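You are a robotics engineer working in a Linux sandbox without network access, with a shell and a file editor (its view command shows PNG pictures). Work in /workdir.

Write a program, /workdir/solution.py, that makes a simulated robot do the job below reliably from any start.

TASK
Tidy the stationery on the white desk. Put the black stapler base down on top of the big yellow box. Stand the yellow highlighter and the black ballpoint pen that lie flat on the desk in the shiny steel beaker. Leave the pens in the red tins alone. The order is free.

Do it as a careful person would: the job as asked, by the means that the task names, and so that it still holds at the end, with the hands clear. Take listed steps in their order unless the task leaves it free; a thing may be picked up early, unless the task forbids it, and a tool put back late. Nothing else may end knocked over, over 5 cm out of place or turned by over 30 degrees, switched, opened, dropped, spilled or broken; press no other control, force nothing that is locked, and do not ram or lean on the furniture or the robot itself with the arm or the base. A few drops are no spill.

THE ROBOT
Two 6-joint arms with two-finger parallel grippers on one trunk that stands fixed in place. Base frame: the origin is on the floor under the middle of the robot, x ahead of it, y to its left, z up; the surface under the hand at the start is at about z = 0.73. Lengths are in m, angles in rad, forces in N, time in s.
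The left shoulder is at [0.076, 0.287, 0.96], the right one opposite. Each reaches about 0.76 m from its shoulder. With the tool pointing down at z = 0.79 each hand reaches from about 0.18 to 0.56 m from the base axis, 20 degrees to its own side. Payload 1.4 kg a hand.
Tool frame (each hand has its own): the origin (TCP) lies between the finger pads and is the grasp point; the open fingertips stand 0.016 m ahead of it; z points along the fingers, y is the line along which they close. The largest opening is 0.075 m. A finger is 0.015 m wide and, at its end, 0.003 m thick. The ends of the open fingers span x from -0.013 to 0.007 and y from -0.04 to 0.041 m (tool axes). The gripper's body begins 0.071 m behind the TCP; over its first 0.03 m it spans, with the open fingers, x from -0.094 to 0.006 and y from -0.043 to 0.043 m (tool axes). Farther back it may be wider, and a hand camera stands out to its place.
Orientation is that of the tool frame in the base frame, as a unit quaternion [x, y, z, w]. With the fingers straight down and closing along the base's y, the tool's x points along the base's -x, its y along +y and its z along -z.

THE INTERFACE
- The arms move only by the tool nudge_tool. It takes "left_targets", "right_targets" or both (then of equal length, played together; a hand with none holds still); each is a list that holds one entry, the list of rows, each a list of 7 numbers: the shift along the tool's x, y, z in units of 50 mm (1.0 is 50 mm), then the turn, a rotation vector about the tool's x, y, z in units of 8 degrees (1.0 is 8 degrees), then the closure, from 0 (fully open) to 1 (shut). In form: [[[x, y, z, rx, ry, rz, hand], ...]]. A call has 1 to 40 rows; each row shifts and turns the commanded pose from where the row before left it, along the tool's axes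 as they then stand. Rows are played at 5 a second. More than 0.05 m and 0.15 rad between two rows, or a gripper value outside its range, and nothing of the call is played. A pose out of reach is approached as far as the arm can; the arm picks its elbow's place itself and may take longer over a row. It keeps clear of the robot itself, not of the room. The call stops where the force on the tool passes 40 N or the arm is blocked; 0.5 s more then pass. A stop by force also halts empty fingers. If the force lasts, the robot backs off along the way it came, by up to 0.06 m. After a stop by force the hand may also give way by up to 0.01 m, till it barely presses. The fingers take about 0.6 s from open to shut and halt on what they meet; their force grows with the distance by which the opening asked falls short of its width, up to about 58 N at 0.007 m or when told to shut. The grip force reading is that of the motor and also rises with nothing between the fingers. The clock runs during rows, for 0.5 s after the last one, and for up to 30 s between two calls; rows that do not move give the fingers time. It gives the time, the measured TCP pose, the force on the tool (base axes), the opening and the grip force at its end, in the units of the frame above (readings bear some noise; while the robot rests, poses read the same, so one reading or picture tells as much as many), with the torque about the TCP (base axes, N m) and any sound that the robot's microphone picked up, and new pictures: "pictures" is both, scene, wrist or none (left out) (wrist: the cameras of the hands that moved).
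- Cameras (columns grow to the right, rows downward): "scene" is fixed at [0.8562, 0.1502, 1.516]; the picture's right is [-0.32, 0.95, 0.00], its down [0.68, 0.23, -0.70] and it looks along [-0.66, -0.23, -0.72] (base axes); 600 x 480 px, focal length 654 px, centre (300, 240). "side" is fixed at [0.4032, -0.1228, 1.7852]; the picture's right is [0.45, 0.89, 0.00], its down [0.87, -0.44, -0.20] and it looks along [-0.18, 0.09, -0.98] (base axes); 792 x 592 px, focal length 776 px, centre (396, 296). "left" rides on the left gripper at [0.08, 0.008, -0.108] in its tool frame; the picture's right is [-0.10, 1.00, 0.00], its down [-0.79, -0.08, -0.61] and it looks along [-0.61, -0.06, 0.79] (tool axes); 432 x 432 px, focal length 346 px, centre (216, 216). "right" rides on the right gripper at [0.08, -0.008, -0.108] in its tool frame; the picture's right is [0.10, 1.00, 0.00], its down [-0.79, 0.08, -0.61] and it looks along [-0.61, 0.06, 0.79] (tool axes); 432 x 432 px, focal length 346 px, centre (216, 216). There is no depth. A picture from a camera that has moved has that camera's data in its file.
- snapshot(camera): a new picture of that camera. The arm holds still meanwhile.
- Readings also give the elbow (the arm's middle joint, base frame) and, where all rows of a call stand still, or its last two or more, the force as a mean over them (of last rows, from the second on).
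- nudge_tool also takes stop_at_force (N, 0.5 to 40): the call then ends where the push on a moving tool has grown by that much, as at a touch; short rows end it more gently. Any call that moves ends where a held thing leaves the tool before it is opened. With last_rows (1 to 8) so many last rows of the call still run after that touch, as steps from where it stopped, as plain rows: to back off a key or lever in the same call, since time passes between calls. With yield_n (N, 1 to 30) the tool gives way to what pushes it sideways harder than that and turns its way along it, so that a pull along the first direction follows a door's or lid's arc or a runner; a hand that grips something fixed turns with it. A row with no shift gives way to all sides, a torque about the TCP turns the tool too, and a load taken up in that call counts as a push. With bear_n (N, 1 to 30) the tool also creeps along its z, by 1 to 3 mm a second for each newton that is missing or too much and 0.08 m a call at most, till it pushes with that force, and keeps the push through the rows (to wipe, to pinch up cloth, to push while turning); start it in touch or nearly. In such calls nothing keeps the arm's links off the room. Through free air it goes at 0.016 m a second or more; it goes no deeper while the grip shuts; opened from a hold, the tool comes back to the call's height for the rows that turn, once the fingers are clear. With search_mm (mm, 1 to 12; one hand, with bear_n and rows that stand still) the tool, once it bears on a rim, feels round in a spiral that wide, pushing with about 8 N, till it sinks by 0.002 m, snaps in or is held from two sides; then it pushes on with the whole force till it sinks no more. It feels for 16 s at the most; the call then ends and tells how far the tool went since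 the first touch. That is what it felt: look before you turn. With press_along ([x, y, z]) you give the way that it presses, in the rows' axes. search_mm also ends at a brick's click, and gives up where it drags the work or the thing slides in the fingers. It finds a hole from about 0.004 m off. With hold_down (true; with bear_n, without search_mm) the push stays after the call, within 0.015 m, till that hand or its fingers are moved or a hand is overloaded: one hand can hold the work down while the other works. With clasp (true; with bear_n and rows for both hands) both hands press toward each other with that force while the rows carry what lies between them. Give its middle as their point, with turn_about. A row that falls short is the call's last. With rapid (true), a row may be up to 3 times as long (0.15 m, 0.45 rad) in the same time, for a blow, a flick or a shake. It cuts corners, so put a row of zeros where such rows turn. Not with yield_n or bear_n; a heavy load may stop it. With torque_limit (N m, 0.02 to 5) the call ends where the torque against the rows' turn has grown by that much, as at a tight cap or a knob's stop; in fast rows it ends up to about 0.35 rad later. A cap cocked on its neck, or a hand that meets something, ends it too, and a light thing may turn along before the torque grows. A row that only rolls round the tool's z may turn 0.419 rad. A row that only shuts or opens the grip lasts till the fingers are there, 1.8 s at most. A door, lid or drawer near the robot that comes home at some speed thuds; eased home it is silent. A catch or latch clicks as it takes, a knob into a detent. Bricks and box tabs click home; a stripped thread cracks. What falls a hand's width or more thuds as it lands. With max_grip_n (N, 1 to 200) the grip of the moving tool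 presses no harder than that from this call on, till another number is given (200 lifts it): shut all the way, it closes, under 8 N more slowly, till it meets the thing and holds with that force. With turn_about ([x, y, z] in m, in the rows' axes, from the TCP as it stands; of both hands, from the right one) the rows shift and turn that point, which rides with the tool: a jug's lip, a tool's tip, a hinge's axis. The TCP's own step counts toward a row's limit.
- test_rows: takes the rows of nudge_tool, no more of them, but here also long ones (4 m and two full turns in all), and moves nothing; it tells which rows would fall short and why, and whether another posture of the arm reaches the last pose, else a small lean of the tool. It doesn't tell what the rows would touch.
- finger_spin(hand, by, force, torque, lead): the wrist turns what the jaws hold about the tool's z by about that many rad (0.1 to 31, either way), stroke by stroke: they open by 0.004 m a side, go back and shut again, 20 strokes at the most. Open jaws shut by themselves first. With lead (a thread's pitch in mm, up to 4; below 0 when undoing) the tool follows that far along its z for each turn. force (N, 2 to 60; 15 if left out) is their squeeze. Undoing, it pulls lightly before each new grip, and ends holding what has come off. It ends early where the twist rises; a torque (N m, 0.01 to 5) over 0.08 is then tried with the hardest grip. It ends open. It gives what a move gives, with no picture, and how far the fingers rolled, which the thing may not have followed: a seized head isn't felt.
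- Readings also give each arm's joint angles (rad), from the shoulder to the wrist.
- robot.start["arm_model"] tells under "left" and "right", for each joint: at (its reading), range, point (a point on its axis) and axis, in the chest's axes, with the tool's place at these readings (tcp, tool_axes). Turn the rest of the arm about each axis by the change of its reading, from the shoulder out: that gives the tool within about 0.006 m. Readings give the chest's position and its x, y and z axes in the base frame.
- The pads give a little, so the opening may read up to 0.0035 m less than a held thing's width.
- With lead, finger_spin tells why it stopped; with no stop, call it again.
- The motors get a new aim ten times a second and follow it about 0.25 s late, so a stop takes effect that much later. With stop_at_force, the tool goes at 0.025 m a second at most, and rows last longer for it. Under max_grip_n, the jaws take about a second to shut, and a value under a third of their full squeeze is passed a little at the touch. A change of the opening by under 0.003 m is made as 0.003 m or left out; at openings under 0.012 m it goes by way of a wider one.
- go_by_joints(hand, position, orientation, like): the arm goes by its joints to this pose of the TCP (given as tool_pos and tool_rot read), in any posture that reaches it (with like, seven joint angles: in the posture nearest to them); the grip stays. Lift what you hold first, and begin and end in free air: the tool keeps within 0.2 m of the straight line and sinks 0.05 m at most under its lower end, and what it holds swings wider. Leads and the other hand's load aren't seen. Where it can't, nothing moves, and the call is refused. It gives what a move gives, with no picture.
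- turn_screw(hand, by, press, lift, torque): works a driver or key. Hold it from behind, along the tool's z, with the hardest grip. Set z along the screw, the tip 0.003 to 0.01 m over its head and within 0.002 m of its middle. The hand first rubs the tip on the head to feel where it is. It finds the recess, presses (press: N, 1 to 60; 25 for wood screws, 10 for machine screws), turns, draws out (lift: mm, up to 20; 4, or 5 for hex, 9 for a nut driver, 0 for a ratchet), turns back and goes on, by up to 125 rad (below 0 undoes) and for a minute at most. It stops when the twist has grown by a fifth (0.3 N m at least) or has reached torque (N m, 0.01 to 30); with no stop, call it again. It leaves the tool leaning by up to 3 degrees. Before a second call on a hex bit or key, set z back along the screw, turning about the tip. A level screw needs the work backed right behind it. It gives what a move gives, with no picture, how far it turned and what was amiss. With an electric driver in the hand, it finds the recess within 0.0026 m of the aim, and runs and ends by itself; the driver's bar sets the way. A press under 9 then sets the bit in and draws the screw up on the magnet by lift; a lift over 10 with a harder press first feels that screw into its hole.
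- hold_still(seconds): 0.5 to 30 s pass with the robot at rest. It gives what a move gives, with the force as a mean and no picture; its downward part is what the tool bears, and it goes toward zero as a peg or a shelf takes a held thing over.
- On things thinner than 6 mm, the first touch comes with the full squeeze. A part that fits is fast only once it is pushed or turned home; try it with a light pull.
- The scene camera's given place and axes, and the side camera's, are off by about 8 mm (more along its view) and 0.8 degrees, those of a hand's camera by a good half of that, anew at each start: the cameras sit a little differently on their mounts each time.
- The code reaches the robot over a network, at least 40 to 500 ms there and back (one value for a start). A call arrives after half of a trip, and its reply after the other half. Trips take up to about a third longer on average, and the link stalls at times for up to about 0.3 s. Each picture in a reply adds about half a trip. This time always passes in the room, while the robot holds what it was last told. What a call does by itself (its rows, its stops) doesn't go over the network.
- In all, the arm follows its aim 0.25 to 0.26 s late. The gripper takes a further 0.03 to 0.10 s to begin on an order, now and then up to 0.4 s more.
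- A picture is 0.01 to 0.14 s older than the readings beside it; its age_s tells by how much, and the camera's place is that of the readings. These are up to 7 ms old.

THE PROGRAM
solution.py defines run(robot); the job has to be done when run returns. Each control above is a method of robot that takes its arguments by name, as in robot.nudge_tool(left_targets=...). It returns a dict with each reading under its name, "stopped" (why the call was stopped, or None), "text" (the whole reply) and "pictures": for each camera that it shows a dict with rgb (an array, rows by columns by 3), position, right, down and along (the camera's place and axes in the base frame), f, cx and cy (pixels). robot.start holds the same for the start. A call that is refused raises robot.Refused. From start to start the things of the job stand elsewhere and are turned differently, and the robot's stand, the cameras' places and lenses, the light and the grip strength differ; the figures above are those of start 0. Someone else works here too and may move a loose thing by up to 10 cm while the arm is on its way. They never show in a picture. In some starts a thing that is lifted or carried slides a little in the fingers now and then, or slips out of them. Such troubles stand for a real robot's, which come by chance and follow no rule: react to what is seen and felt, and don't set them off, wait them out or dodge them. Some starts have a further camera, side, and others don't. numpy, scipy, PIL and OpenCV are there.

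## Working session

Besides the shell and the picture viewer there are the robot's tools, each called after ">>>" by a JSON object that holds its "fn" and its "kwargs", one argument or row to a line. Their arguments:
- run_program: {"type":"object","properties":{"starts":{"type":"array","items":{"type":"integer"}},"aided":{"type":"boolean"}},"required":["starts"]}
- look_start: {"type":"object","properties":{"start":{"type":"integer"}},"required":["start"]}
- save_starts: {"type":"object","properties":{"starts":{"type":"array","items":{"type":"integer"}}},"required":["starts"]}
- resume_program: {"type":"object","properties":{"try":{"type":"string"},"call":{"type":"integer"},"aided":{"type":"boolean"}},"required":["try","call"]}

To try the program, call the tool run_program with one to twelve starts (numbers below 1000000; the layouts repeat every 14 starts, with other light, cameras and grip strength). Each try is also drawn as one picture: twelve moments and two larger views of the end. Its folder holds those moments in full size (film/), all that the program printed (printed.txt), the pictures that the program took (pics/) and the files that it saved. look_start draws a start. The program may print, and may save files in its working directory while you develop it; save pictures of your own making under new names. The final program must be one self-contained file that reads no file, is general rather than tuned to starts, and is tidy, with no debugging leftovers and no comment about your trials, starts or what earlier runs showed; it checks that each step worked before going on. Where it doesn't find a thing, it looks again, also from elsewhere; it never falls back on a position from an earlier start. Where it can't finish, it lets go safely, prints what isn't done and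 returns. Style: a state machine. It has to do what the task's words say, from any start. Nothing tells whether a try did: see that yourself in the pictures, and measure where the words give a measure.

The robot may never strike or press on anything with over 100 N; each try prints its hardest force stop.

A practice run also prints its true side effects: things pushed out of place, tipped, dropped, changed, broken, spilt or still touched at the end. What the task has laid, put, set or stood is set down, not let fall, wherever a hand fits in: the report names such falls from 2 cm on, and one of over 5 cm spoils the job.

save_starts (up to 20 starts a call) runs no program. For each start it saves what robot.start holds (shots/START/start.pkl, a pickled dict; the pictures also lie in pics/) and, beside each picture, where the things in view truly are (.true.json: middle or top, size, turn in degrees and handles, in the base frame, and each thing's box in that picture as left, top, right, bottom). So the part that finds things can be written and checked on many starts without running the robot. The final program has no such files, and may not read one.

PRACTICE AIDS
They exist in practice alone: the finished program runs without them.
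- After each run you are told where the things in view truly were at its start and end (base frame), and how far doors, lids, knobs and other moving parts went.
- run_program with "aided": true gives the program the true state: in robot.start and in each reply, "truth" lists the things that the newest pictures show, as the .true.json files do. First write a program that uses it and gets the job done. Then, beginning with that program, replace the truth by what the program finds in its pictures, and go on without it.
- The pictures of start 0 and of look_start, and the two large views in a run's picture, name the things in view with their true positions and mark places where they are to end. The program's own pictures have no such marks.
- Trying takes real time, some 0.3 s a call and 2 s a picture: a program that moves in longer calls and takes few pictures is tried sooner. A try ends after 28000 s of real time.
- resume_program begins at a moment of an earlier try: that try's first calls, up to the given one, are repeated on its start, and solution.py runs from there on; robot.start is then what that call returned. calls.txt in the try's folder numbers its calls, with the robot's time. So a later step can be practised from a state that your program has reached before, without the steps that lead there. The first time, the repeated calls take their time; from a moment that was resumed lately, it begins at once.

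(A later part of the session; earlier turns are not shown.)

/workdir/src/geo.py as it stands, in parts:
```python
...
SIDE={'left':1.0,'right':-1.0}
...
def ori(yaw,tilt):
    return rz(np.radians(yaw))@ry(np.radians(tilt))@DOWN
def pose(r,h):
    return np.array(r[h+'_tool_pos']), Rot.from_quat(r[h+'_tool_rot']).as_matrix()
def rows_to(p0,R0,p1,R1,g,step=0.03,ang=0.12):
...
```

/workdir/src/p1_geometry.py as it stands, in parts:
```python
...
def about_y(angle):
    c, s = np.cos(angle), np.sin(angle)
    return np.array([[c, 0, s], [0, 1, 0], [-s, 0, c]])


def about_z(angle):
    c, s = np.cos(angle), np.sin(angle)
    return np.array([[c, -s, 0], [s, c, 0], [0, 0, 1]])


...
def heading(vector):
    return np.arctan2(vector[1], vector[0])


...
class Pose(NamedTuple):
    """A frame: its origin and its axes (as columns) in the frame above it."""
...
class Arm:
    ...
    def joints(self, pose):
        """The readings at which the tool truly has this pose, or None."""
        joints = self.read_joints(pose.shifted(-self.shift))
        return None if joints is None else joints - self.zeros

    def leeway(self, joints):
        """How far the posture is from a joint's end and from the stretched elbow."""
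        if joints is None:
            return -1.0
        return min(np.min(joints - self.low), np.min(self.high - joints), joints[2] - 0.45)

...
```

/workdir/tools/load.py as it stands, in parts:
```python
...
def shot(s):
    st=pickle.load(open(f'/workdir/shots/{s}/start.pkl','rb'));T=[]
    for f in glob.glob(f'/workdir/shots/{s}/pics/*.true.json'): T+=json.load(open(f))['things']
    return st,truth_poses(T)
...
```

```bash
cd /workdir && ls && cat src/p1_geometry.py
```

```text
pics
runs
shots
solution.py
src
start0
tools
view
"""Tidy the desk: the stapler onto the yellow box, both loose pens into the steel beaker.

The program surveys the desk, calibrates its arms and cameras on the things that it sees, and
then runs a state machine that picks, carries, sets down and checks one thing after the other.
Lengths are in m, angles in rad, and places in the robot's base frame unless said otherwise.
"""
from itertools import product
from typing import NamedTuple

import cv2
import numpy as np
from scipy.spatial.transform import Rotation

# ---------------------------------------------------------------------------- geometry

DESK = 0.73
UP = np.array([0.0, 0.0, 1.0])
DEGREE = np.pi / 180


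def about_x(angle):
    c, s = np.cos(angle), np.sin(angle)
    return np.array([[1, 0, 0], [0, c, -s], [0, s, c]])


def about_y(angle):
    c, s = np.cos(angle), np.sin(angle)
    return np.array([[c, 0, s], [0, 1, 0], [-s, 0, c]])


def about_z(angle):
    c, s = np.cos(angle), np.sin(angle)
    return np.array([[c, -s, 0], [s, c, 0], [0, 0, 1]])


def about(vector):
    return cv2.Rodrigues(np.asarray(vector, float))[0]


def turn_of(axes):
    return Rotation.from_matrix(axes).as_rotvec()


def heading(vector):
    return np.arctan2(vector[1], vector[0])


def length(vector):
    return np.linalg.norm(vector, axis=-1)


class Pose(NamedTuple):
    """A frame: its origin and its axes (as columns) in the frame above it."""
    at: np.ndarray
    axes: np.ndarray

    def outer(self, points):
        return points @ self.axes.T + self.at

    def inner(self, points):
        return (points - self.at) @ self.axes

    def then(self, other):
        return Pose(self.outer(other.at), self.axes @ other.axes)

    def inverse(self):
        return Pose(-self.at @ self.axes, self.axes.T)

    def shifted(self, shift):
        return Pose(self.at + shift, self.axes)

    def slid(self, step):
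        """Moved over the desk by (x, y, turn about the vertical)."""
        return Pose(self.at + [step[0], step[1], 0], about_z(step[2]) @ self.axes)


def block(xs, ys, zs):
    return np.array(list(product(xs, ys, zs)), float)


def ring(radius, height, count=48):
    angles = np.linspace(0, 2 * np.pi, count, endpoint=False)
    return np.c_[radius * np.cos(angles), radius * np.sin(angles), np.full(count, height)]


def tube(*sections):
    """Points of a body along x, from oval sections (x, half width, half height, middle z)."""
    circle = ring(1, 0, 16)
    return np.vstack([np.c_[np.full(16, x), circle[:, 0] * wide, z + circle[:, 1] * high]
                      for x, wide, high, z in sections])


def solve(errors, start, spread, tolerance, rounds=4):
    """Robust least squares for unknowns that lie about `spread` from zero."""
    guess = np.array(start, float)
    for _ in range(rounds):
        now = errors(guess)
        slope = np.stack([(errors(guess + step) - now) / 1e-3 for step in np.diag(spread * 1e-3)], 1)
        weighted = slope.T / (tolerance ** 2 + now ** 2)
        guess -= spread * np.linalg.solve(weighted @ slope + np.eye(len(guess)),
                                          weighted @ now + guess / spread)
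    return guess


# ---------------------------------------------------------------------------- the things

class Thing(NamedTuple):
    """A thing of the job. Its frame lies in its middle, x along it and z up as it stands."""
    name: str
    tone: str
    size: np.ndarray
    points: np.ndarray

    def lying(self, x, y, yaw, floor=DESK):
        return Pose(np.array([x, y, floor + self.size[2] / 2]), about_z(yaw))


def pen_shape(*sections):
    return tube(*[(x, radius, radius, 0) for x, radius in sections])


BOX = Thing('yellow box', 'yellow', np.array([0.16, 0.1, 0.05]),
            block((-0.08, 0.08), (-0.05, 0.05), (-0.025, 0.025)))
STAPLER = Thing('stapler', 'dark', np.array([0.15, 0.038, 0.056]), np.vstack([
    *[block((-x, x), (-y, y), (-0.028, -0.021))
      for x, y in ((0.075, 0.008), (0.072, 0.016), (0.064, 0.019))],
    tube((-0.074, 0.008, 0.005, 0.017), (-0.064, 0.017, 0.01, 0.017), (-0.03, 0.018, 0.011, 0.016),
         (0.02, 0.018, 0.011, 0.01), (0.068, 0.016, 0.01, 0.0))]))
BEAKER = Thing('beaker', 'dark', np.array([0.076, 0.076, 0.11]), ring(0.0375, 0.055))
HIGHLIGHTER = Thing('highlighter', 'yellow', np.array([0.115, 0.016, 0.016]),
                    pen_shape((-0.0575, 0.0025), (-0.044, 0.007), (0.0575, 0.008)))
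BALLPOINT = Thing('ballpoint pen', 'dark', np.array([0.14, 0.009, 0.009]),
                  pen_shape((-0.07, 0.001), (-0.056, 0.004), (0.07, 0.0045)))
THINGS = {thing.name: thing for thing in (BOX, STAPLER, BEAKER, HIGHLIGHTER, BALLPOINT)}


# ---------------------------------------------------------------------------- the arms

FULL_OPENING = 0.075
FINGERS_DOWN = np.diag([-1.0, 1.0, -1.0])
TOOL_IN_WRIST = np.array([[0, 0, 1.0], [0, 1, 0], [-1, 0, 0]])
TCP_FROM_WRIST = np.array([0.0441, 0, 0.1663])
SHOULDER_OUT, UPPER_ARM, FOREARM, WRIST = 0.02, 0.264, np.array([0.245, 0, 0.06]), 0.074
FINGER = np.vstack([block((-0.013, 0.007), (0, 0.003), (0.016,)),
                    block((-0.03, 0.006), (0, 0.008), (-0.01,)),
                    block((-0.092, 0.006), (0, 0.027), (-0.058, -0.075))])
PALM = block((-0.094, 0.006), (-0.043, 0.043), (-0.071, -0.095))
HAND_CAMERA = np.array([0.087, 0, -0.118])

# What may be amiss with an arm: its joints' zeros, its place, its camera's place and aim.
ARM_SPREAD = np.r_[np.array([0.6, 0.6, 0.8, 3.5, 3.5, 3.5]) * DEGREE, [0.006] * 3,
                   [0.007] * 3, [0.3 * DEGREE] * 3]


def fingers(opening):
    """The corners of both fingers in the tool frame."""
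    return [(FINGER + [0, opening / 2, 0]) * [1, side, 1] for side in (1, -1)]


class Arm:
    """An arm's kinematics, both as its motors read and as corrected by the calibration."""

    def __init__(self, name, start):
        model = start['arm_model'][name]
        self.name = name
        self.side = 1 if name == 'left' else -1
        self.base = np.r_[model['point'][0][:2], 0] + start['chest position']
        self.low, self.high = np.delete(model['range'], 2, 0).T
        self.usual = self.read_joints(Pose(self.base + [0.34, -0.1 * self.side, -0.14], FINGERS_DOWN))
        self.calibrate(np.zeros(len(ARM_SPREAD)))

    def calibrate(self, faults):
        """Takes on the faults; the arm's own place is off by faults[6:9] in its usual posture."""
        self.faults = faults
        self.zeros = faults[:6]
        self.shift = (faults[6:9] + self.read_pose(self.usual).at
                      - self.read_pose(self.usual + self.zeros).at)

    def chain(self, joints):
        """The tool's pose, and the shoulder, elbow, forearm's end, wrist and wrist motor."""
        swing = about_z(-self.side * joints[0])
        pitch = joints[1] + joints[2] - np.pi / 2
        hand = swing @ about_y(pitch + joints[3])
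        shoulder = self.base + swing[:, 0] * SHOULDER_OUT
        elbow = shoulder + swing @ about_y(joints[1])[:, 2] * UPPER_ARM
        cuff = elbow + swing @ about_y(pitch) @ FOREARM
        wrist = cuff + hand[:, 0] * WRIST
        axes = (hand @ about_z(self.side * (joints[4] - np.pi / 2))
                @ about_x(-self.side * joints[5]) @ TOOL_IN_WRIST)
        return (Pose(wrist + axes @ TCP_FROM_WRIST, axes),
                np.array([shoulder, elbow, cuff, wrist, wrist + hand[:, 2] * 0.065]))

    def read_pose(self, joints):
        return self.chain(joints)[0]

    def read_joints(self, pose):
        """The joint angles (elbow up) at which the motors read this pose, or None."""
        wrist = pose.at - pose.axes @ TCP_FROM_WRIST - self.base
        swing = heading(wrist)
        hand = about_z(-swing) @ pose.axes @ TOOL_IN_WRIST.T
        pitch = np.arctan2(-hand[2, 0], hand[0, 0])
        out = np.hypot(*wrist[:2]) - SHOULDER_OUT - WRIST * np.cos(pitch)
        up = wrist[2] + WRIST * np.sin(pitch)
        span, forearm = np.hypot(out, up), np.hypot(FOREARM[0], FOREARM[2])
        if not 0.1 < span < UPPER_ARM + forearm:
            return None
        lean = np.arctan2(out, up) - np.arccos(
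            (UPPER_ARM ** 2 + span ** 2 - forearm ** 2) / (2 * UPPER_ARM * span))
        slope = (np.arctan2(UPPER_ARM * np.cos(lean) - up, out - UPPER_ARM * np.sin(lean))
                 + np.arctan2(FOREARM[2], FOREARM[0]))
        return np.array([-self.side * swing, lean, slope - lean + np.pi / 2, pitch - slope,
                         self.side * np.arcsin(np.clip(hand[1, 0], -1, 1)) + np.pi / 2,
                         -self.side * np.arctan2(-hand[1, 2], hand[1, 1])])

    def pose(self, joints):
        """Where the tool truly is at these readings."""
        return self.read_pose(joints + self.zeros).shifted(self.shift)

    def joints(self, pose):
        """The readings at which the tool truly has this pose, or None."""
        joints = self.read_joints(pose.shifted(-self.shift))
        return None if joints is None else joints - self.zeros

    def leeway(self, joints):
        """How far the posture is from a joint's end and from the stretched elbow."""
        if joints is None:
            return -1.0
        return min(np.min(joints - self.low), np.min(self.high - joints), joints[2] - 0.45)

    def body(self, joints):
        """The tool's true pose, and the arm as capsules (one end, other end, radius)."""
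        tool, knots = self.chain(joints + self.zeros)
        tool = tool.shifted(self.shift)
        shoulder, elbow, cuff, wrist, motor = knots + self.shift
        barrel, camera = tool.outer(np.array([[-0.044, 0, -0.1], HAND_CAMERA]))
        return tool, [(shoulder, elbow, 0.05), (elbow, cuff, 0.055), (cuff, motor, 0.04),
                      (wrist, motor, 0.04), (wrist, barrel, 0.035), (barrel, camera, 0.019)]
```

```bash
cd /workdir && cat src/p2_vision.py && cat tools/load.py && cat src/geo.py && cat solution.py
```

```text
# ---------------------------------------------------------------------------- seeing

FIXED_SPREAD = np.r_[[0.008] * 3, [0.6 * DEGREE] * 3]
CELL = 0.002
GRID = np.stack(np.meshgrid(np.arange(0.08, 0.84, CELL), np.arange(-0.6, 0.64, CELL),
                            indexing='ij'), -1)
WITHIN_REACH = (abs(GRID[..., 0] - 0.46) < 0.26) & (abs(GRID[..., 1] - 0.02) < 0.5)


def ramp(values, zero, one):
    return np.clip((values - zero) / (one - zero), 0, 1)


def sample(image, pixels, outside=0):
    pixels = pixels.astype(np.float32)
    return cv2.remap(image, pixels[..., 0], pixels[..., 1], cv2.INTER_LINEAR, borderValue=outside)


def cell_of(points):
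    cells = np.round((points[..., :2] - GRID[0, 0]) / CELL).astype(int)
    return tuple(np.moveaxis(np.clip(cells, 0, np.array(GRID.shape[:2]) - 1), -1, 0))


class Camera(NamedTuple):
    frame: Pose
    focal: float
    middle: np.ndarray

    def depth(self, points):
        return self.frame.inner(points)[..., 2]

    def project(self, points):
        local = self.frame.inner(points)
        return local[..., :2] / np.maximum(local[..., 2:], 0.01) * self.focal + self.middle


class Rig:
    """The calibration of both arms and of the fixed cameras."""

    def __init__(self, start):
        self.arms = {name: Arm(name, start) for name in ('left', 'right')}
        self.fixed = {name: np.zeros(6) for name in start['pictures'] if name not in self.arms}

    def faults(self, name):
        return self.arms[name].faults if name in self.arms else self.fixed[name]

    def spread(self, name):
        return ARM_SPREAD if name in self.arms else FIXED_SPREAD

    def calibrate(self, name, faults):
        if name in self.arms:
            self.arms[name].calibrate(faults)
        else:
            self.fixed[name] = faults


class View:
    """A picture, with the arms' postures and openings at the time."""

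    def __init__(self, rig, name, picture, postures):
        self.rig, self.name, self.postures = rig, name, postures
        axes = np.array([picture[key] for key in ('right', 'down', 'along')]).T
        self.given = Pose(np.array(picture['position']), Rotation.from_matrix(axes).as_matrix())
        if name in rig.arms:
            self.given = rig.arms[name].read_pose(postures[name][0]).inverse().then(self.given)
        self.lens = picture['f'], np.array([picture['cx'], picture['cy']]) - 0.5
        rgb = cv2.GaussianBlur(np.asarray(picture['rgb'], np.float32), (0, 0), 0.6)
        red, green, blue = cv2.split(rgb)
        self.grey = (red + green + blue) / 3
        self.tones = {'yellow': (red + green) / 2 - blue, 'dark': -self.grey}
        self.yellow = ramp((np.minimum(red, green) - blue) / (np.maximum(red, green) + 15), 0.25, 0.4)
        self.coloured = ramp(np.ptp(rgb, axis=2) / (rgb.max(2) + 15), 0.22, 0.32)
        self.refresh()

    def mounted(self):
        """The calibrated camera in its tool's frame or, if it is fixed, in the base frame."""
        faults = self.rig.faults(self.name)[-6:]
        return Camera(Pose(self.given.at + faults[:3], about(faults[3:]) @ self.given.axes), *self.lens)

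    def aimed(self):
        camera = self.mounted()
        if self.name not in self.rig.arms:
            return camera
        tool = self.rig.arms[self.name].pose(self.postures[self.name][0])
        return camera._replace(frame=tool.then(camera.frame))

    def refresh(self):
        """Brings the camera and the mask of what the robot hides up to the calibration."""
        self.camera = self.aimed()
        self.clear = np.ones(self.grey.shape, np.float32)
        for name, (joints, opening) in self.postures.items():
            tool, capsules = self.rig.arms[name].body(joints)
            for part in (*fingers(opening), PALM):
                self.cover(self.clear, tool.outer(part), 0.003 if name == self.name else 0.01)
            if name != self.name:
                for one, other, radius in capsules:
                    self.cover(self.clear, np.array([one, other]), radius + 0.005)
        pixels = self.camera.project(np.dstack([GRID[::4, ::4], np.full(GRID[::4, ::4].shape[:2], DESK)]))
        bright = sample(cv2.blur(self.grey, (5, 5)) * self.clear, pixels)
        bright = cv2.erode(cv2.dilate(bright, np.ones((15, 15))), np.ones((9, 9)))
        self.desk_grey = cv2.resize(bright, GRID.shape[1::-1]) + 10

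    def cover(self, mask, points, margin):
        """Clears the mask over the hull of these points, widened by the margin."""
        points = points[self.camera.depth(points) > 0.02]
        if len(points):
            rim = ring(margin, 0, 8) @ self.camera.frame.axes.T
            pixels = self.camera.project((points[:, None] + rim).reshape(-1, 3))
            cv2.fillConvexPoly(mask, cv2.convexHull(np.round(pixels).astype(np.int32)), 0)

    def without(self, bodies):
        """The mask of what neither the robot nor these bodies (sets of points) hide."""
        mask = self.clear.copy()
        for points in bodies:
            self.cover(mask, points, 0.003)
        return mask

    def plan(self, height, mask):
        """The picture laid on a level plane: maps of seen, dark, yellow and other than desk."""
        pixels = self.camera.project(np.dstack([GRID, np.full(GRID.shape[:2], height)]))
        dark = ramp(sample(self.grey, pixels) / self.desk_grey, 0.7, 0.5)
        coloured = sample(self.coloured, pixels)
        seen = (sample(mask, pixels) > 0.99).astype(np.float32)
        dark = cv2.morphologyEx(dark * (1 - coloured) * seen, cv2.MORPH_CLOSE, np.ones((7, 7)))
        return {'seen': seen, 'dark': dark, 'yellow': sample(self.yellow, pixels),
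                'other': np.maximum(dark, coloured)}


def bulk(thing, pose):
    """The points of all that a thing hides."""
    foot = ring(0.028, -0.055) if thing is BEAKER else thing.points[:0]
    return pose.outer(np.vstack([thing.points, foot]))


def stencil(thing):
    """Groups of level points: those that show the thing, and those that show what is round it."""
    if thing is BEAKER:
        return ([half[:, :2] for half in np.split(ring(0.033, 0, 32), 2)],
                [half[:, :2] for half in np.split(ring(0.042, 0, 32), 2)])
    long, wide = thing.size[:2] / 2
    across = np.linspace(-1, 1, 3) * max(wide - 0.007, 0.001)
    along = np.linspace(-1, 1, 18) * (long - 0.007)
    inside = [block(part, across, [0])[:, :2] for part in np.split(along, 3)]
    beside = wide + (0.02 if thing is STAPLER else 0.01)
    return inside, [block([-long - 0.015, *along, long + 0.015], [side * beside], [0])[:, :2]
                    for side in (1, -1)] + [block([-long - 0.015, 0, long + 0.015], [-beside, 0, beside], [0])[[0,1,2,6,7,8], :2]]


def spot(thing, view, mask, floor=DESK, where=WITHIN_REACH):
    """The likeliest poses of a thing in one picture, each with a score of up to 1."""
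    heights = {BEAKER.name: [0.11], BOX.name: [0.005, 0.045], STAPLER.name: [0.003, 0.04]}.get(
        thing.name, [thing.size[2] / 2])
    plans = [view.plan(floor + height, mask) for height in heights]
    seen = np.min([plan['seen'] for plan in plans], 0)
    match = seen * (2 * np.min([plan[thing.tone] for plan in plans], 0) - 1)
    foreign = 'other' if thing is BALLPOINT and floor == DESK else thing.tone
    apart = seen * (1 - 2 * np.min([plan[foreign] for plan in plans], 0))
    cells = np.flatnonzero(where & WITHIN_REACH & (seen > 0 if thing is BEAKER else match > 0))
    if not len(cells):
        return []
    inside, around = stencil(thing)
    yaws = np.arange(0, np.pi, 5 * DEGREE) if thing is not BEAKER else np.arange(4) * np.pi / 4
    scores = []
    for yaw in yaws:
        parts = []
        for evidence, groups in ((match, inside), (apart, around)):
            for group in groups:
                steps = np.round(group @ about_z(yaw)[:2, :2].T / CELL).astype(int) @ [GRID.shape[1], 1]
                parts.append(evidence.ravel()[steps[:, None] + cells].mean(0))
        scores.append(0.7 * np.mean(parts, 0) + 0.3 * np.min(parts, 0))
    best, yaw = np.max(scores, 0), yaws[np.argmax(scores, 0)]
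    places = GRID.reshape(-1, 2)[cells]
    found = []
    while len(found) < 3 and best.max() > 0.15:
        k = best.argmax()
        found.append((best[k], thing.lying(*places[k], yaw[k], floor)))
        best[length(places - places[k]) < 0.04] = -1
    return found


class Outline(NamedTuple):
    """Points of a thing's outline, and for each the line in the picture on which it was seen."""
    points: np.ndarray
    normals: np.ndarray
    offsets: np.ndarray
    in_sight: float
    found: float

    def errors(self, camera, pose):
        return np.sum(camera.project(pose.outer(self.points)) * self.normals, 1) - self.offsets


def trace(thing, pose, view, mask, reach, count=72):
    """Looks for the thing's edge across its expected outline, up to `reach` to either side."""
    camera = view.camera
    if camera.depth(pose.outer(thing.points)).min() < 0.03:
        return Outline(np.zeros((0, 3)), np.zeros((0, 2)), np.zeros(0), 0, 0)
    corners = camera.project(pose.outer(thing.points))
    hull = cv2.convexHull(corners.astype(np.float32), returnPoints=False)[:, 0]
    ahead = np.roll(hull, -1)
    sides = corners[ahead] - corners[hull]
    normals = sides[:, ::-1] * [1, -1] / length(sides)[:, None]
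    bends = np.arccos(np.clip(np.sum(np.roll(normals, 1, 0) * np.roll(normals, -1, 0), 1), -1, 1))
    shares = length(sides) / length(sides).sum() + 0.02 * bends
    marks = np.interp((np.arange(count) + 0.5) / count, np.r_[0, shares.cumsum()] / shares.sum(),
                      np.arange(len(hull) + 1))
    side, part = marks.astype(int), marks[:, None] % 1
    points = thing.points[hull[side]] * (1 - part) + thing.points[ahead[side]] * part
    normals, pixels = normals[side], camera.project(pose.outer(points))

    span = max(2, int(reach * camera.focal / camera.depth(pose.at)))
    steps = np.arange(-span - 2, span + 3)
    probes = pixels[:, None] + normals[:, None] * steps[:, None]
    tone, grey, clear = (sample(image, probes) for image in (view.tones[thing.tone], view.grey, mask))
    fall = tone[:, :-2] - tone[:, 2:]
    clear = (clear[:, :-2] > 0.99) & (clear[:, 2:] > 0.99)
    strong = clear & (fall > 0.14 * (grey[:, 2:] + 20))
    peaks = strong[:, 1:-1] & (fall[:, 1:-1] >= fall[:, :-2]) & (fall[:, 1:-1] > fall[:, 2:])
    merit = peaks * fall[:, 1:-1] * np.exp(-(steps[2:-2] / span) ** 2)
    rows = np.flatnonzero(merit.max(1) > 0)
    k = merit[rows].argmax(1) + 1
    before, peak, after = (fall[rows, k + step] for step in (-1, 0, 1))
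    edge = steps[k + 1] + 0.5 * (before - after) / (before + after - 2 * peak)
    return Outline(points[rows], normals[rows], np.sum(pixels[rows] * normals[rows], 1) + edge,
                   clear[:, span + 1].mean(), np.sum(abs(edge) < 0.6 * span + 0.5) / count)


class Fit(NamedTuple):
    pose: Pose
    in_sight: float
    found: float

    @property
    def quality(self):
        return self.found / (self.in_sight + 0.05)


def fit(thing, pose, sights, move=Pose.slid, spread=(0.02, 0.02, 0.3)):
    """Moves a thing till its outline fits the pictures; `sights` pairs views with masks."""
    step = np.zeros(len(spread))
    for reach in (0.01, 0.006, 0.003):
        outlines = [(view.camera, trace(thing, move(pose, step), view, mask, reach))
                    for view, mask in sights]
        step = solve(lambda trial: np.concatenate([line.errors(camera, move(pose, trial))
                                                   for camera, line in outlines]),
                     step, np.array(spread), reach * 250, rounds=3)
    pose = move(pose, step)
    outlines = [trace(thing, pose, view, mask, 0.003) for view, mask in sights]
    return Fit(pose, sum(line.in_sight for line in outlines), sum(line.found for line in outlines))


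def fit_either_way(thing, pose, sights):
    """Like fit, also trying the thing turned end for end."""
    turns = (0,) if thing is BOX or thing is BEAKER else (0, np.pi)
    return max((fit(thing, pose.slid([0, 0, turn]), sights) for turn in turns),
               key=lambda result: result.found)
import glob,pickle,json,sys,time,types
def source(parts=None):
    return ''.join(open(f).read() for f in sorted(glob.glob('/workdir/src/p[0-9]_*.py')))
exec(compile(source(),'prog','exec'))
np.set_printoptions(precision=3,suppress=True,linewidth=170)
TRUE={'photo paper box':BOX,'stapler':STAPLER,'steel beaker':BEAKER,'highlighter':HIGHLIGHTER,'ballpoint pen':BALLPOINT}
def truth_poses(things):
    return {TRUE[t['name']].name:TRUE[t['name']].lying(*t['centre'][:2],np.radians(t['yaw'])) for t in things if t['name'] in TRUE}
def postures_of(r): return {h:(np.delete(r[h+'_joint angles'],2),r[h+'_width']) for h in ('left','right')}
def shot(s):
    st=pickle.load(open(f'/workdir/shots/{s}/start.pkl','rb'));T=[]
    for f in glob.glob(f'/workdir/shots/{s}/pics/*.true.json'): T+=json.load(open(f))['things']
    return st,truth_poses(T)
def dyaw(a,b): return np.degrees((heading(a.axes[:,0])-heading(b.axes[:,0])+np.pi)%(2*np.pi)-np.pi)
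def draw(view,items,scale=1,mask=None):
    im=np.dstack([view.grey]*3);im[...,0]-=view.tones['yellow'].clip(0)*.7;im=(255*(im.clip(0,255)/255)**.7)
    m=view.clear if mask is None else mask
    im[...,2]+=(1-m)*40;im=cv2.resize(im.clip(0,255).astype(np.uint8),None,fx=scale,fy=scale,interpolation=cv2.INTER_CUBIC)
    for P,col in items:
        if view.camera.depth(P).min()<0.02: continue
        u=(view.camera.project(P)+.5)*scale-.5
        cv2.polylines(im,[cv2.convexHull((u*8).astype(np.int32))],True,col,1,cv2.LINE_AA,3)
    return im
import numpy as np, cv2
from scipy.spatial.transform import Rotation as Rot
SIDE={'left':1.0,'right':-1.0}
DOWN=np.diag([-1.,1,-1])
R0=np.array([[0,0,1.],[0,1,0],[-1,0,0]])
WRIST_TO_TCP=np.array([0.0441,0,0.1663])
LO=np.array([-2.583,-1.536,0.035,-1.536,0.035,-2.059]);HI=np.array([3.019,2.059,3.054,1.536,3.107,2.059])
def rx(a): c,s=np.cos(a),np.sin(a); return np.array([[1,0,0],[0,c,-s],[0,s,c]])
def ry(a): c,s=np.cos(a),np.sin(a); return np.array([[c,0,s],[0,1,0],[-s,0,c]])
def rz(a): c,s=np.cos(a),np.sin(a); return np.array([[c,-s,0],[s,c,0],[0,0,1]])
def rv(v): return cv2.Rodrigues(np.asarray(v,float))[0]
def logr(R): return Rot.from_matrix(R).as_rotvec()
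def q6(q): return np.delete(np.asarray(q,float),2)
def fk(h,q,full=False):
    s=SIDE[h];A=rz(-s*q[0]);B=np.array([0.06,0.3*s,0.96])
    S=B+A@[0.02,0,0]
    E=S+A@ry(q[1])@[0,0,0.264]
    t2=q[1]+q[2]-np.pi/2
    J=E+A@ry(t2)@[0.245,0,0.06]
    A3=A@ry(t2+q[3]);W=J+A3@[0.074,0,0]
    A4=A3@rz(s*(q[4]-np.pi/2))
    R=A4@rx(-s*q[5])@R0
    p=W+R@WRIST_TO_TCP
    if full: return p,R,np.array([B,S,E,J,W,W]),np.array([[0,0,-s],A[:,1],A[:,1],A[:,1],s*A3[:,2],-s*A4[:,0]])
    return p,R
def ik(h,p,R):
    s=SIDE[h];W=p-R@WRIST_TO_TCP-[0.06,0.3*s,0.96]
    phi=np.arctan2(W[1],W[0]);M=rz(-phi)@R@R0.T
    a=np.arcsin(np.clip(M[1,0],-1,1));t3=np.arctan2(-M[2,0],M[0,0]);b=np.arctan2(-M[1,2],M[1,1])
    r=np.hypot(W[0],W[1])-0.02-0.074*np.cos(t3);z=W[2]+0.074*np.sin(t3)
    l1,l2=0.264,np.hypot(0.245,0.06);d=np.hypot(r,z)
    if d>l1+l2: return None
    q1=np.arctan2(r,z)-np.arccos(np.clip((l1*l1+d*d-l2*l2)/(2*l1*d),-1,1))
    t2=np.arctan2(-(z-l1*np.cos(q1)),r-l1*np.sin(q1))+np.arctan2(0.06,0.245)
    return np.array([-s*phi,q1,t2-q1+np.pi/2,t3-t2,s*a+np.pi/2,-s*b])
def margin(h,p,R):
    q=ik(h,p,R)
    return -1. if q is None else min((q-LO).min(),(HI-q).min(),q[2]-0.45)
def ori(yaw,tilt):
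    return rz(np.radians(yaw))@ry(np.radians(tilt))@DOWN
def pose(r,h):
    return np.array(r[h+'_tool_pos']), Rot.from_quat(r[h+'_tool_rot']).as_matrix()
def rows_to(p0,R0,p1,R1,g,step=0.03,ang=0.12):
    w=logr(R0.T@R1)
    n=int(max(1,np.ceil(np.linalg.norm(p1-p0)/step),np.ceil(np.linalg.norm(w)/ang)))
    rows=[];R=R0
    for i in range(n):
        rows.append([*(R.T@(p1-p0)/n/0.05),*(w/n/np.radians(8)),g])
        R=R@rv(w/n)
    return [[float(x) for x in r] for r in rows]
import sys; sys.path.insert(0,'/workdir/src')
from geo import *
import pickle
def run(robot):
    LOG=[dict(tag='start',r=robot.start)]
    cmd={h:pose(robot.start,h) for h in SIDE}
    def go(h,p1,R1,g=0,pic='both',tag='go',extra=()):
        rows=rows_to(*cmd[h],np.array(p1),R1,g)+[[0,0,0,0,0,0,g]]*2
        r=robot.nudge_tool(**{h+'_targets':[rows]},pictures=pic)
        cmd[h]=(np.array(p1),R1)
        for c in extra:
            r['pictures'].update(robot.snapshot(camera=c)['pictures'])
        s=[l for l in r['text'].split('\n') if 'reach' in l or 'short' in l]
        if s or r['stopped']: print(len(LOG),s,r['stopped'])
        LOG.append(dict(tag=tag,r=r,hand=h,p=p1,R=R1))
    go('left',[0.30,0.36,0.98],ori(0,-10),pic='none')
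    go('left',[0.36,0.22,0.93],ori(-75,-15),pic='none')
    for g in (0,0.5,0.85):
        go('right',[0.40,-0.14,0.88],ori(0,0),g,extra=['left','side'])
    go('right',[0.40,-0.14,0.88],ori(90,0),0,extra=['left','side'])
    go('right',[0.40,-0.14,0.88],ori(90,0),0.85,extra=['left','side'])
    go('right',[0.40,-0.14,0.88],ori(0,0),0.85,pic='none')
    go('right',[0.42,-0.10,0.90],ori(0,-55),0.85,extra=['left','side'])
    go('right',[0.42,-0.10,0.90],ori(0,0),0.85,pic='none')
    go('right',[0.36,-0.14,0.88],ori(-70,0),0,extra=['left','side'])
    pickle.dump(LOG,open('log.pkl','wb'))
```

```bash
cd /workdir && ls tools runs view | head -100 && cat tools/t_spot.py
```

```text
runs:
002_start0
003_start4
003_start6
003_start9
005_start2

tools:
calib.py
crops.py
fitarm.py
fitarm2.py
grip.py
kin0.py
load.py
logm.py
mont.py
pnp.py
summ.py
t_maps.py
t_spot.py

view:
a.png
b.png
c.png
orthos.pkl
from load import *
import collections
stat=collections.defaultdict(list);t0=time.time()
for s in range(int(sys.argv[1]),int(sys.argv[2])):
    st,T=shot(s);rig=Rig(st)
    for c in ('scene','side'):
        if c not in st['pictures']: print(s,'no',c);continue
        v=View(rig,c,st['pictures'][c],postures_of(st));bodies=[]
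        for th in (BOX,BEAKER,STAPLER,HIGHLIGHTER,BALLPOINT):
            m=v.without(bodies);C=sorted([(sc,fit_either_way(th,p,[(v,m)])) for sc,p in spot(th,v,m)],key=lambda c:-c[0]-c[1].quality)
            ok=[length(f.pose.at-T[th.name].at)<0.055 for sc,f in C]
            for k,((sc,f),o) in enumerate(zip(C,ok)):
                if not o or not any(ok[:k]): stat[th.name,bool(o)].append((sc,f.quality,f.in_sight,dyaw(f.pose,T[th.name]),s))
            if not ok or not ok[0]: print(s,c,th.name,[(round(float(sc),2),round(float(f.quality),2),round(float(f.in_sight),2),bool(o)) for (sc,f),o in zip(C,ok)],'true sight',trace(th,T[th.name],v,m,0.003).in_sight.round(2))
            bodies+=[bulk(th,f.pose) for (sc,f),o in zip(C,ok) if o][:1]
print(time.time()-t0)
for k,a in sorted(stat.items()):
    a=np.array(a);print(k,len(a),'score',np.percentile(a[:,0],[0,5,50,95,100]).round(2),'qual',np.percentile(a[:,1],[0,5,50,95,100]).round(2),'sum',np.percentile(a[:,0]+a[:,1],[0,5,50,95,100]).round(2),'flipped',np.mean(abs(a[:,3])>90).round(2))
```

View /workdir/start0/pics/000_scene.png

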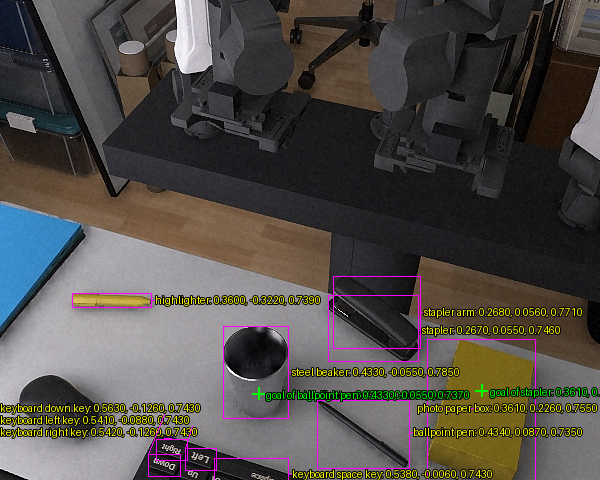

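View /workdir/start0/pics/000_side.png

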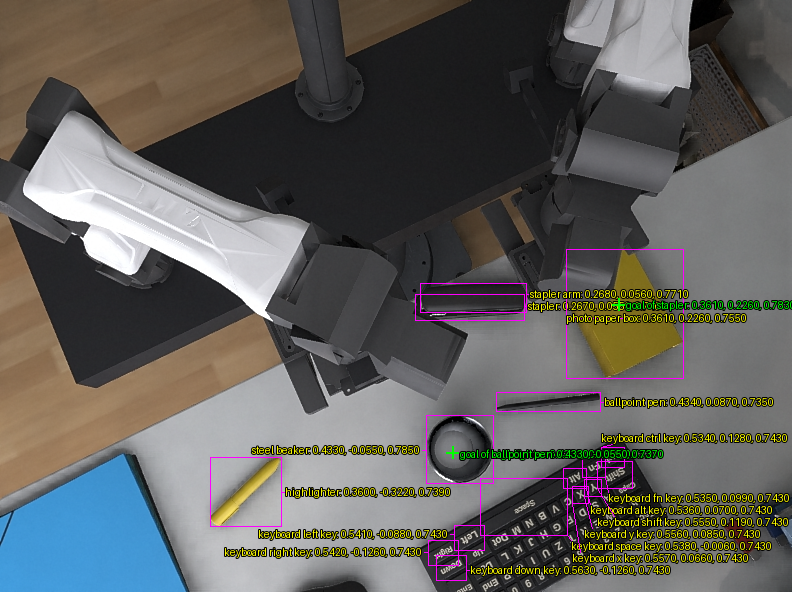

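```bash
cd /workdir && cat > tools/t_poses.py <<'EOF'
from load import *
st,T=shot(0);rig=Rig(st)
def hand_axes(yaw,tilt): return about_z(yaw*DEGREE)@about_y(tilt*DEGREE)@FINGERS_DOWN
for P in [(0.30,0.36,0.98,0,-10),(0.29,0.22,0.98,0,0),(0.29,0.22,1.0,0,0),(0.30,0.08,0.98,-10,0),(0.42,0.28,0.97,-75,0),(0.40,0.05,0.96,50,0),(0.42,0.06,0.96,40,-5),(0.42,0.16,0.93,-90,20),(0.36,0.12,0.92,-15,-25),(0.38,0.20,0.92,0,10)]:
    a=rig.arms['left'];j=a.joints(Pose(np.array(P[:3]),hand_axes(*P[3:])));print(P,None if j is None else j,round(a.leeway(j),2))
import json
for s in range(14):
    st,T=shot(s);print(s,np.round(st['pictures']['scene']['position'],2),np.round(st['pictures']['side']['position'],2),st['pictures']['side']['rgb'].shape,round(st['pictures']['side']['f']),round(st['pictures']['scene']['f']),round(st['pictures']['left']['f'],1),{k[:4]:np.r_[v.at[:2],np.degrees(heading(v.axes[:,0]))].round(2).tolist() for k,v in T.items()})
EOF
cd tools && python t_poses.py
```

```text
(0.3, 0.36, 0.98, 0, -10) [-0.232 -0.089  1.894  1.166  1.531 -0.229] 0.37
(0.29, 0.22, 0.98, 0, 0) [0.284 0.05  1.775 1.317 1.571 0.284] 0.22
(0.29, 0.22, 1.0, 0, 0) [0.284 0.052 1.693 1.397 1.571 0.284] 0.14
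(0.3, 0.08, 0.98, -10, 0) [0.677 0.354 1.407 1.381 1.571 0.502] 0.16
(0.42, 0.28, 0.97, -75, 0) [ 0.167  0.406  1.374  1.361  1.571 -1.142] 0.17
(0.4, 0.05, 0.96, 50, 0) [0.531 0.633 1.069 1.44  1.571 1.404] 0.1
(0.42, 0.06, 0.96, 40, -5) [0.524 0.703 0.94  1.468 1.653 1.221] 0.07
(0.42, 0.16, 0.93, -90, 20) [ 0.585  0.721  1.148  1.471  1.86  -0.957] 0.06
(0.36, 0.12, 0.92, -15, -25) [0.566 0.102 1.972 0.649 1.698 0.278] 0.89
(0.38, 0.2, 0.92, 0, 10) [0.249 0.589 1.343 1.379 1.528 0.246] 0.16
0 [0.86 0.15 1.52] [ 0.4  -0.12  1.79] (592, 792, 3) 776 654 345.8 {'stap': [0.27, 0.06, 68.0], 'yell': [0.36, 0.23, -1.0], 'high': [0.36, -0.32, -72.0], 'beak': [0.43, -0.06, -66.0], 'ball': [0.43, 0.09, 71.0]}
1 [ 0.81 -0.61  1.42] [ 0.6  -0.08  1.81] (592, 792, 3) 746 586 345.8 {'stap': [0.33, 0.05, -53.0], 'yell': [0.38, 0.23, -121.0], 'high': [0.4, -0.27, -36.0], 'beak': [0.49, -0.09, -35.0], 'ball': [0.57, 0.3, 3.0]}
2 [ 0.87 -0.42  1.4 ] [0.55 0.08 1.75] (592, 792, 3) 813 624 345.8 {'stap': [0.52, 0.04, -86.0], 'yell': [0.46, 0.27, -32.0], 'high': [0.38, -0.23, -58.0], 'beak': [0.51, -0.12, 60.0], 'ball': [0.58, 0.14, -95.0]}
3 [ 0.89 -0.26  1.54] [0.57 0.25 1.74] (592, 792, 3) 606 566 345.8 {'stap': [0.38, 0.13, 106.0], 'yell': [0.38, 0.31, 158.0], 'high': [0.43, -0.22, 44.0], 'beak': [0.5, -0.05, -92.0], 'ball': [0.61, 0.25, 115.0]}
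4 [0.62 0.68 1.52] [0.8  0.03 2.11] (592, 792, 3) 813 505 345.8 {'stap': [0.32, 0.12, 141.0], 'yell': [0.3, 0.31, 107.0], 'high': [0.3, -0.26, 166.0], 'beak': [0.41, -0.13, -177.0], 'ball': [0.56, 0.28, -19.0]}
5 [ 0.66 -0.39  1.57] [ 0.11 -0.26  2.08] (592, 792, 3) 813 646 345.8 {'stap': [0.31, 0.05, 34.0], 'yell': [0.31, 0.28, 173.0], 'high': [0.41, -0.15, 60.0], 'beak': [0.45, -0.04, 108.0], 'ball': [0.48, 0.23, -107.0]}
6 [0.79 0.59 1.48] [0.52 0.09 1.82] (592, 792, 3) 686 572 345.8 {'stap': [0.29, -0.05, 77.0], 'yell': [0.32, 0.3, 75.0], 'high': [0.32, -0.3, -172.0], 'beak': [0.45, -0.05, 31.0], 'ball': [0.57, 0.24, 137.0]}
7 [ 0.81 -0.43  1.44] [0.23 0.2  1.81] (592, 792, 3) 632 549 345.8 {'stap': [0.31, -0.04, -180.0], 'yell': [0.31, 0.31, 12.0], 'high': [0.42, -0.24, -150.0], 'beak': [0.44, -0.04, -11.0], 'ball': [0.46, 0.24, -75.0]}
8 [0.82 0.34 1.66] [ 0.28 -0.21  1.82] (592, 792, 3) 700 516 345.8 {'stap': [0.3, 0.03, -85.0], 'yell': [0.39, 0.31, -104.0], 'high': [0.39, -0.23, 171.0], 'beak': [0.49, 0.0, -6.0], 'ball': [0.57, 0.34, -74.0]}
9 [0.57 0.43 1.64] [ 0.56 -0.2   2.13] (592, 792, 3) 813 474 345.8 {'stap': [0.43, 0.02, -94.0], 'yell': [0.35, 0.2, 176.0], 'high': [0.41, -0.29, 44.0], 'beak': [0.43, -0.16, -28.0], 'ball': [0.56, 0.23, 20.0]}
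10 [ 0.36 -0.64  1.44] [ 0.59 -0.    2.11] (592, 792, 3) 813 582 345.8 {'stap': [0.36, 0.02, 27.0], 'yell': [0.36, 0.24, 78.0], 'high': [0.47, -0.22, 20.0], 'beak': [0.37, -0.11, -133.0], 'ball': [0.57, 0.26, -118.0]}
11 [0.75 0.62 1.86] [0.57 0.07 2.09] (592, 792, 3) 813 659 345.8 {'stap': [0.32, -0.02, -123.0], 'yell': [0.32, 0.3, 155.0], 'high': [0.38, -0.21, -173.0], 'beak': [0.44, -0.08, 88.0], 'ball': [0.48, 0.23, -98.0]}
12 [ 0.86 -0.13  1.59] [ 0.29 -0.24  1.77] (592, 792, 3) 813 659 345.8 {'stap': [0.3, -0.01, -2.0], 'yell': [0.35, 0.25, 31.0], 'high': [0.42, -0.18, -2.0], 'beak': [0.45, -0.03, 178.0], 'ball': [0.52, 0.24, -94.0]}
13 [0.5  0.61 1.54] [0.55 0.02 1.76] (592, 792, 3) 752 506 345.8 {'stap': [0.35, 0.05, -16.0], 'yell': [0.43, 0.3, -15.0], 'high': [0.39, -0.18, -116.0], 'beak': [0.45, -0.07, -78.0], 'ball': [0.62, 0.19, 176.0]}
```

View /workdir/start0/pics/000_left.png

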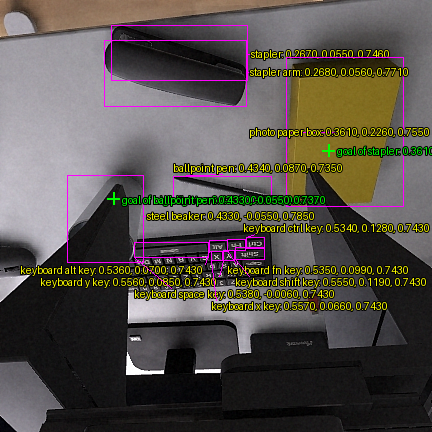

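```bash
cd /workdir && cat > solution.py <<'EOF'
import sys; sys.path.insert(0,'/workdir/src')
from geo import *
import pickle
TOUR=[(0.46,0.26,0.97,0,-8),(0.42,0.26,0.97,-75,0),(0.42,0.14,0.94,-90,15),(0.30,0.12,0.93,-15,-25),(0.40,0.06,0.96,45,-5),(0.30,0.06,0.98,-10,0),(0.28,0.20,0.99,0,0)]
def run(robot):
    LOG=[dict(tag='start',r=robot.start)]
    cmd={h:pose(robot.start,h) for h in SIDE}
    def go(h,P,pic='wrist',tag='go',extra=()):
        s=SIDE[h];p1=np.array([P[0],P[1]*s,P[2]]);R1=ori(P[3]*s,P[4])
        rows=rows_to(*cmd[h],p1,R1,0,0.04,0.14)+[[0,0,0,0,0,0,0]]*2
        r=robot.nudge_tool(**{h+'_targets':[rows]},pictures=pic)
        cmd[h]=(p1,R1)
        for c in extra:
            if c in robot.start['pictures']: r['pictures'].update(robot.snapshot(camera=c)['pictures'])
        t=[l for l in r['text'].split('\n') if 'reach' in l or 'short' in l]
        if t or r['stopped']: print(len(LOG),t,r['stopped'])
        LOG.append(dict(tag=tag,r=r,hand=h,p=p1,R=R1))
    PARK=(0.30,0.36,0.98,0,-10)
    go('right',PARK,'none');go('left',PARK,'none','fixed',['scene','side'])
    for h in SIDE:
        for P in TOUR: go(h,P)
        go(h,PARK,'none','fixed',['scene','side'] if h=='right' else [])
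    pickle.dump(LOG,open('log.pkl','wb'))
EOF
```

```text
(no output)
```

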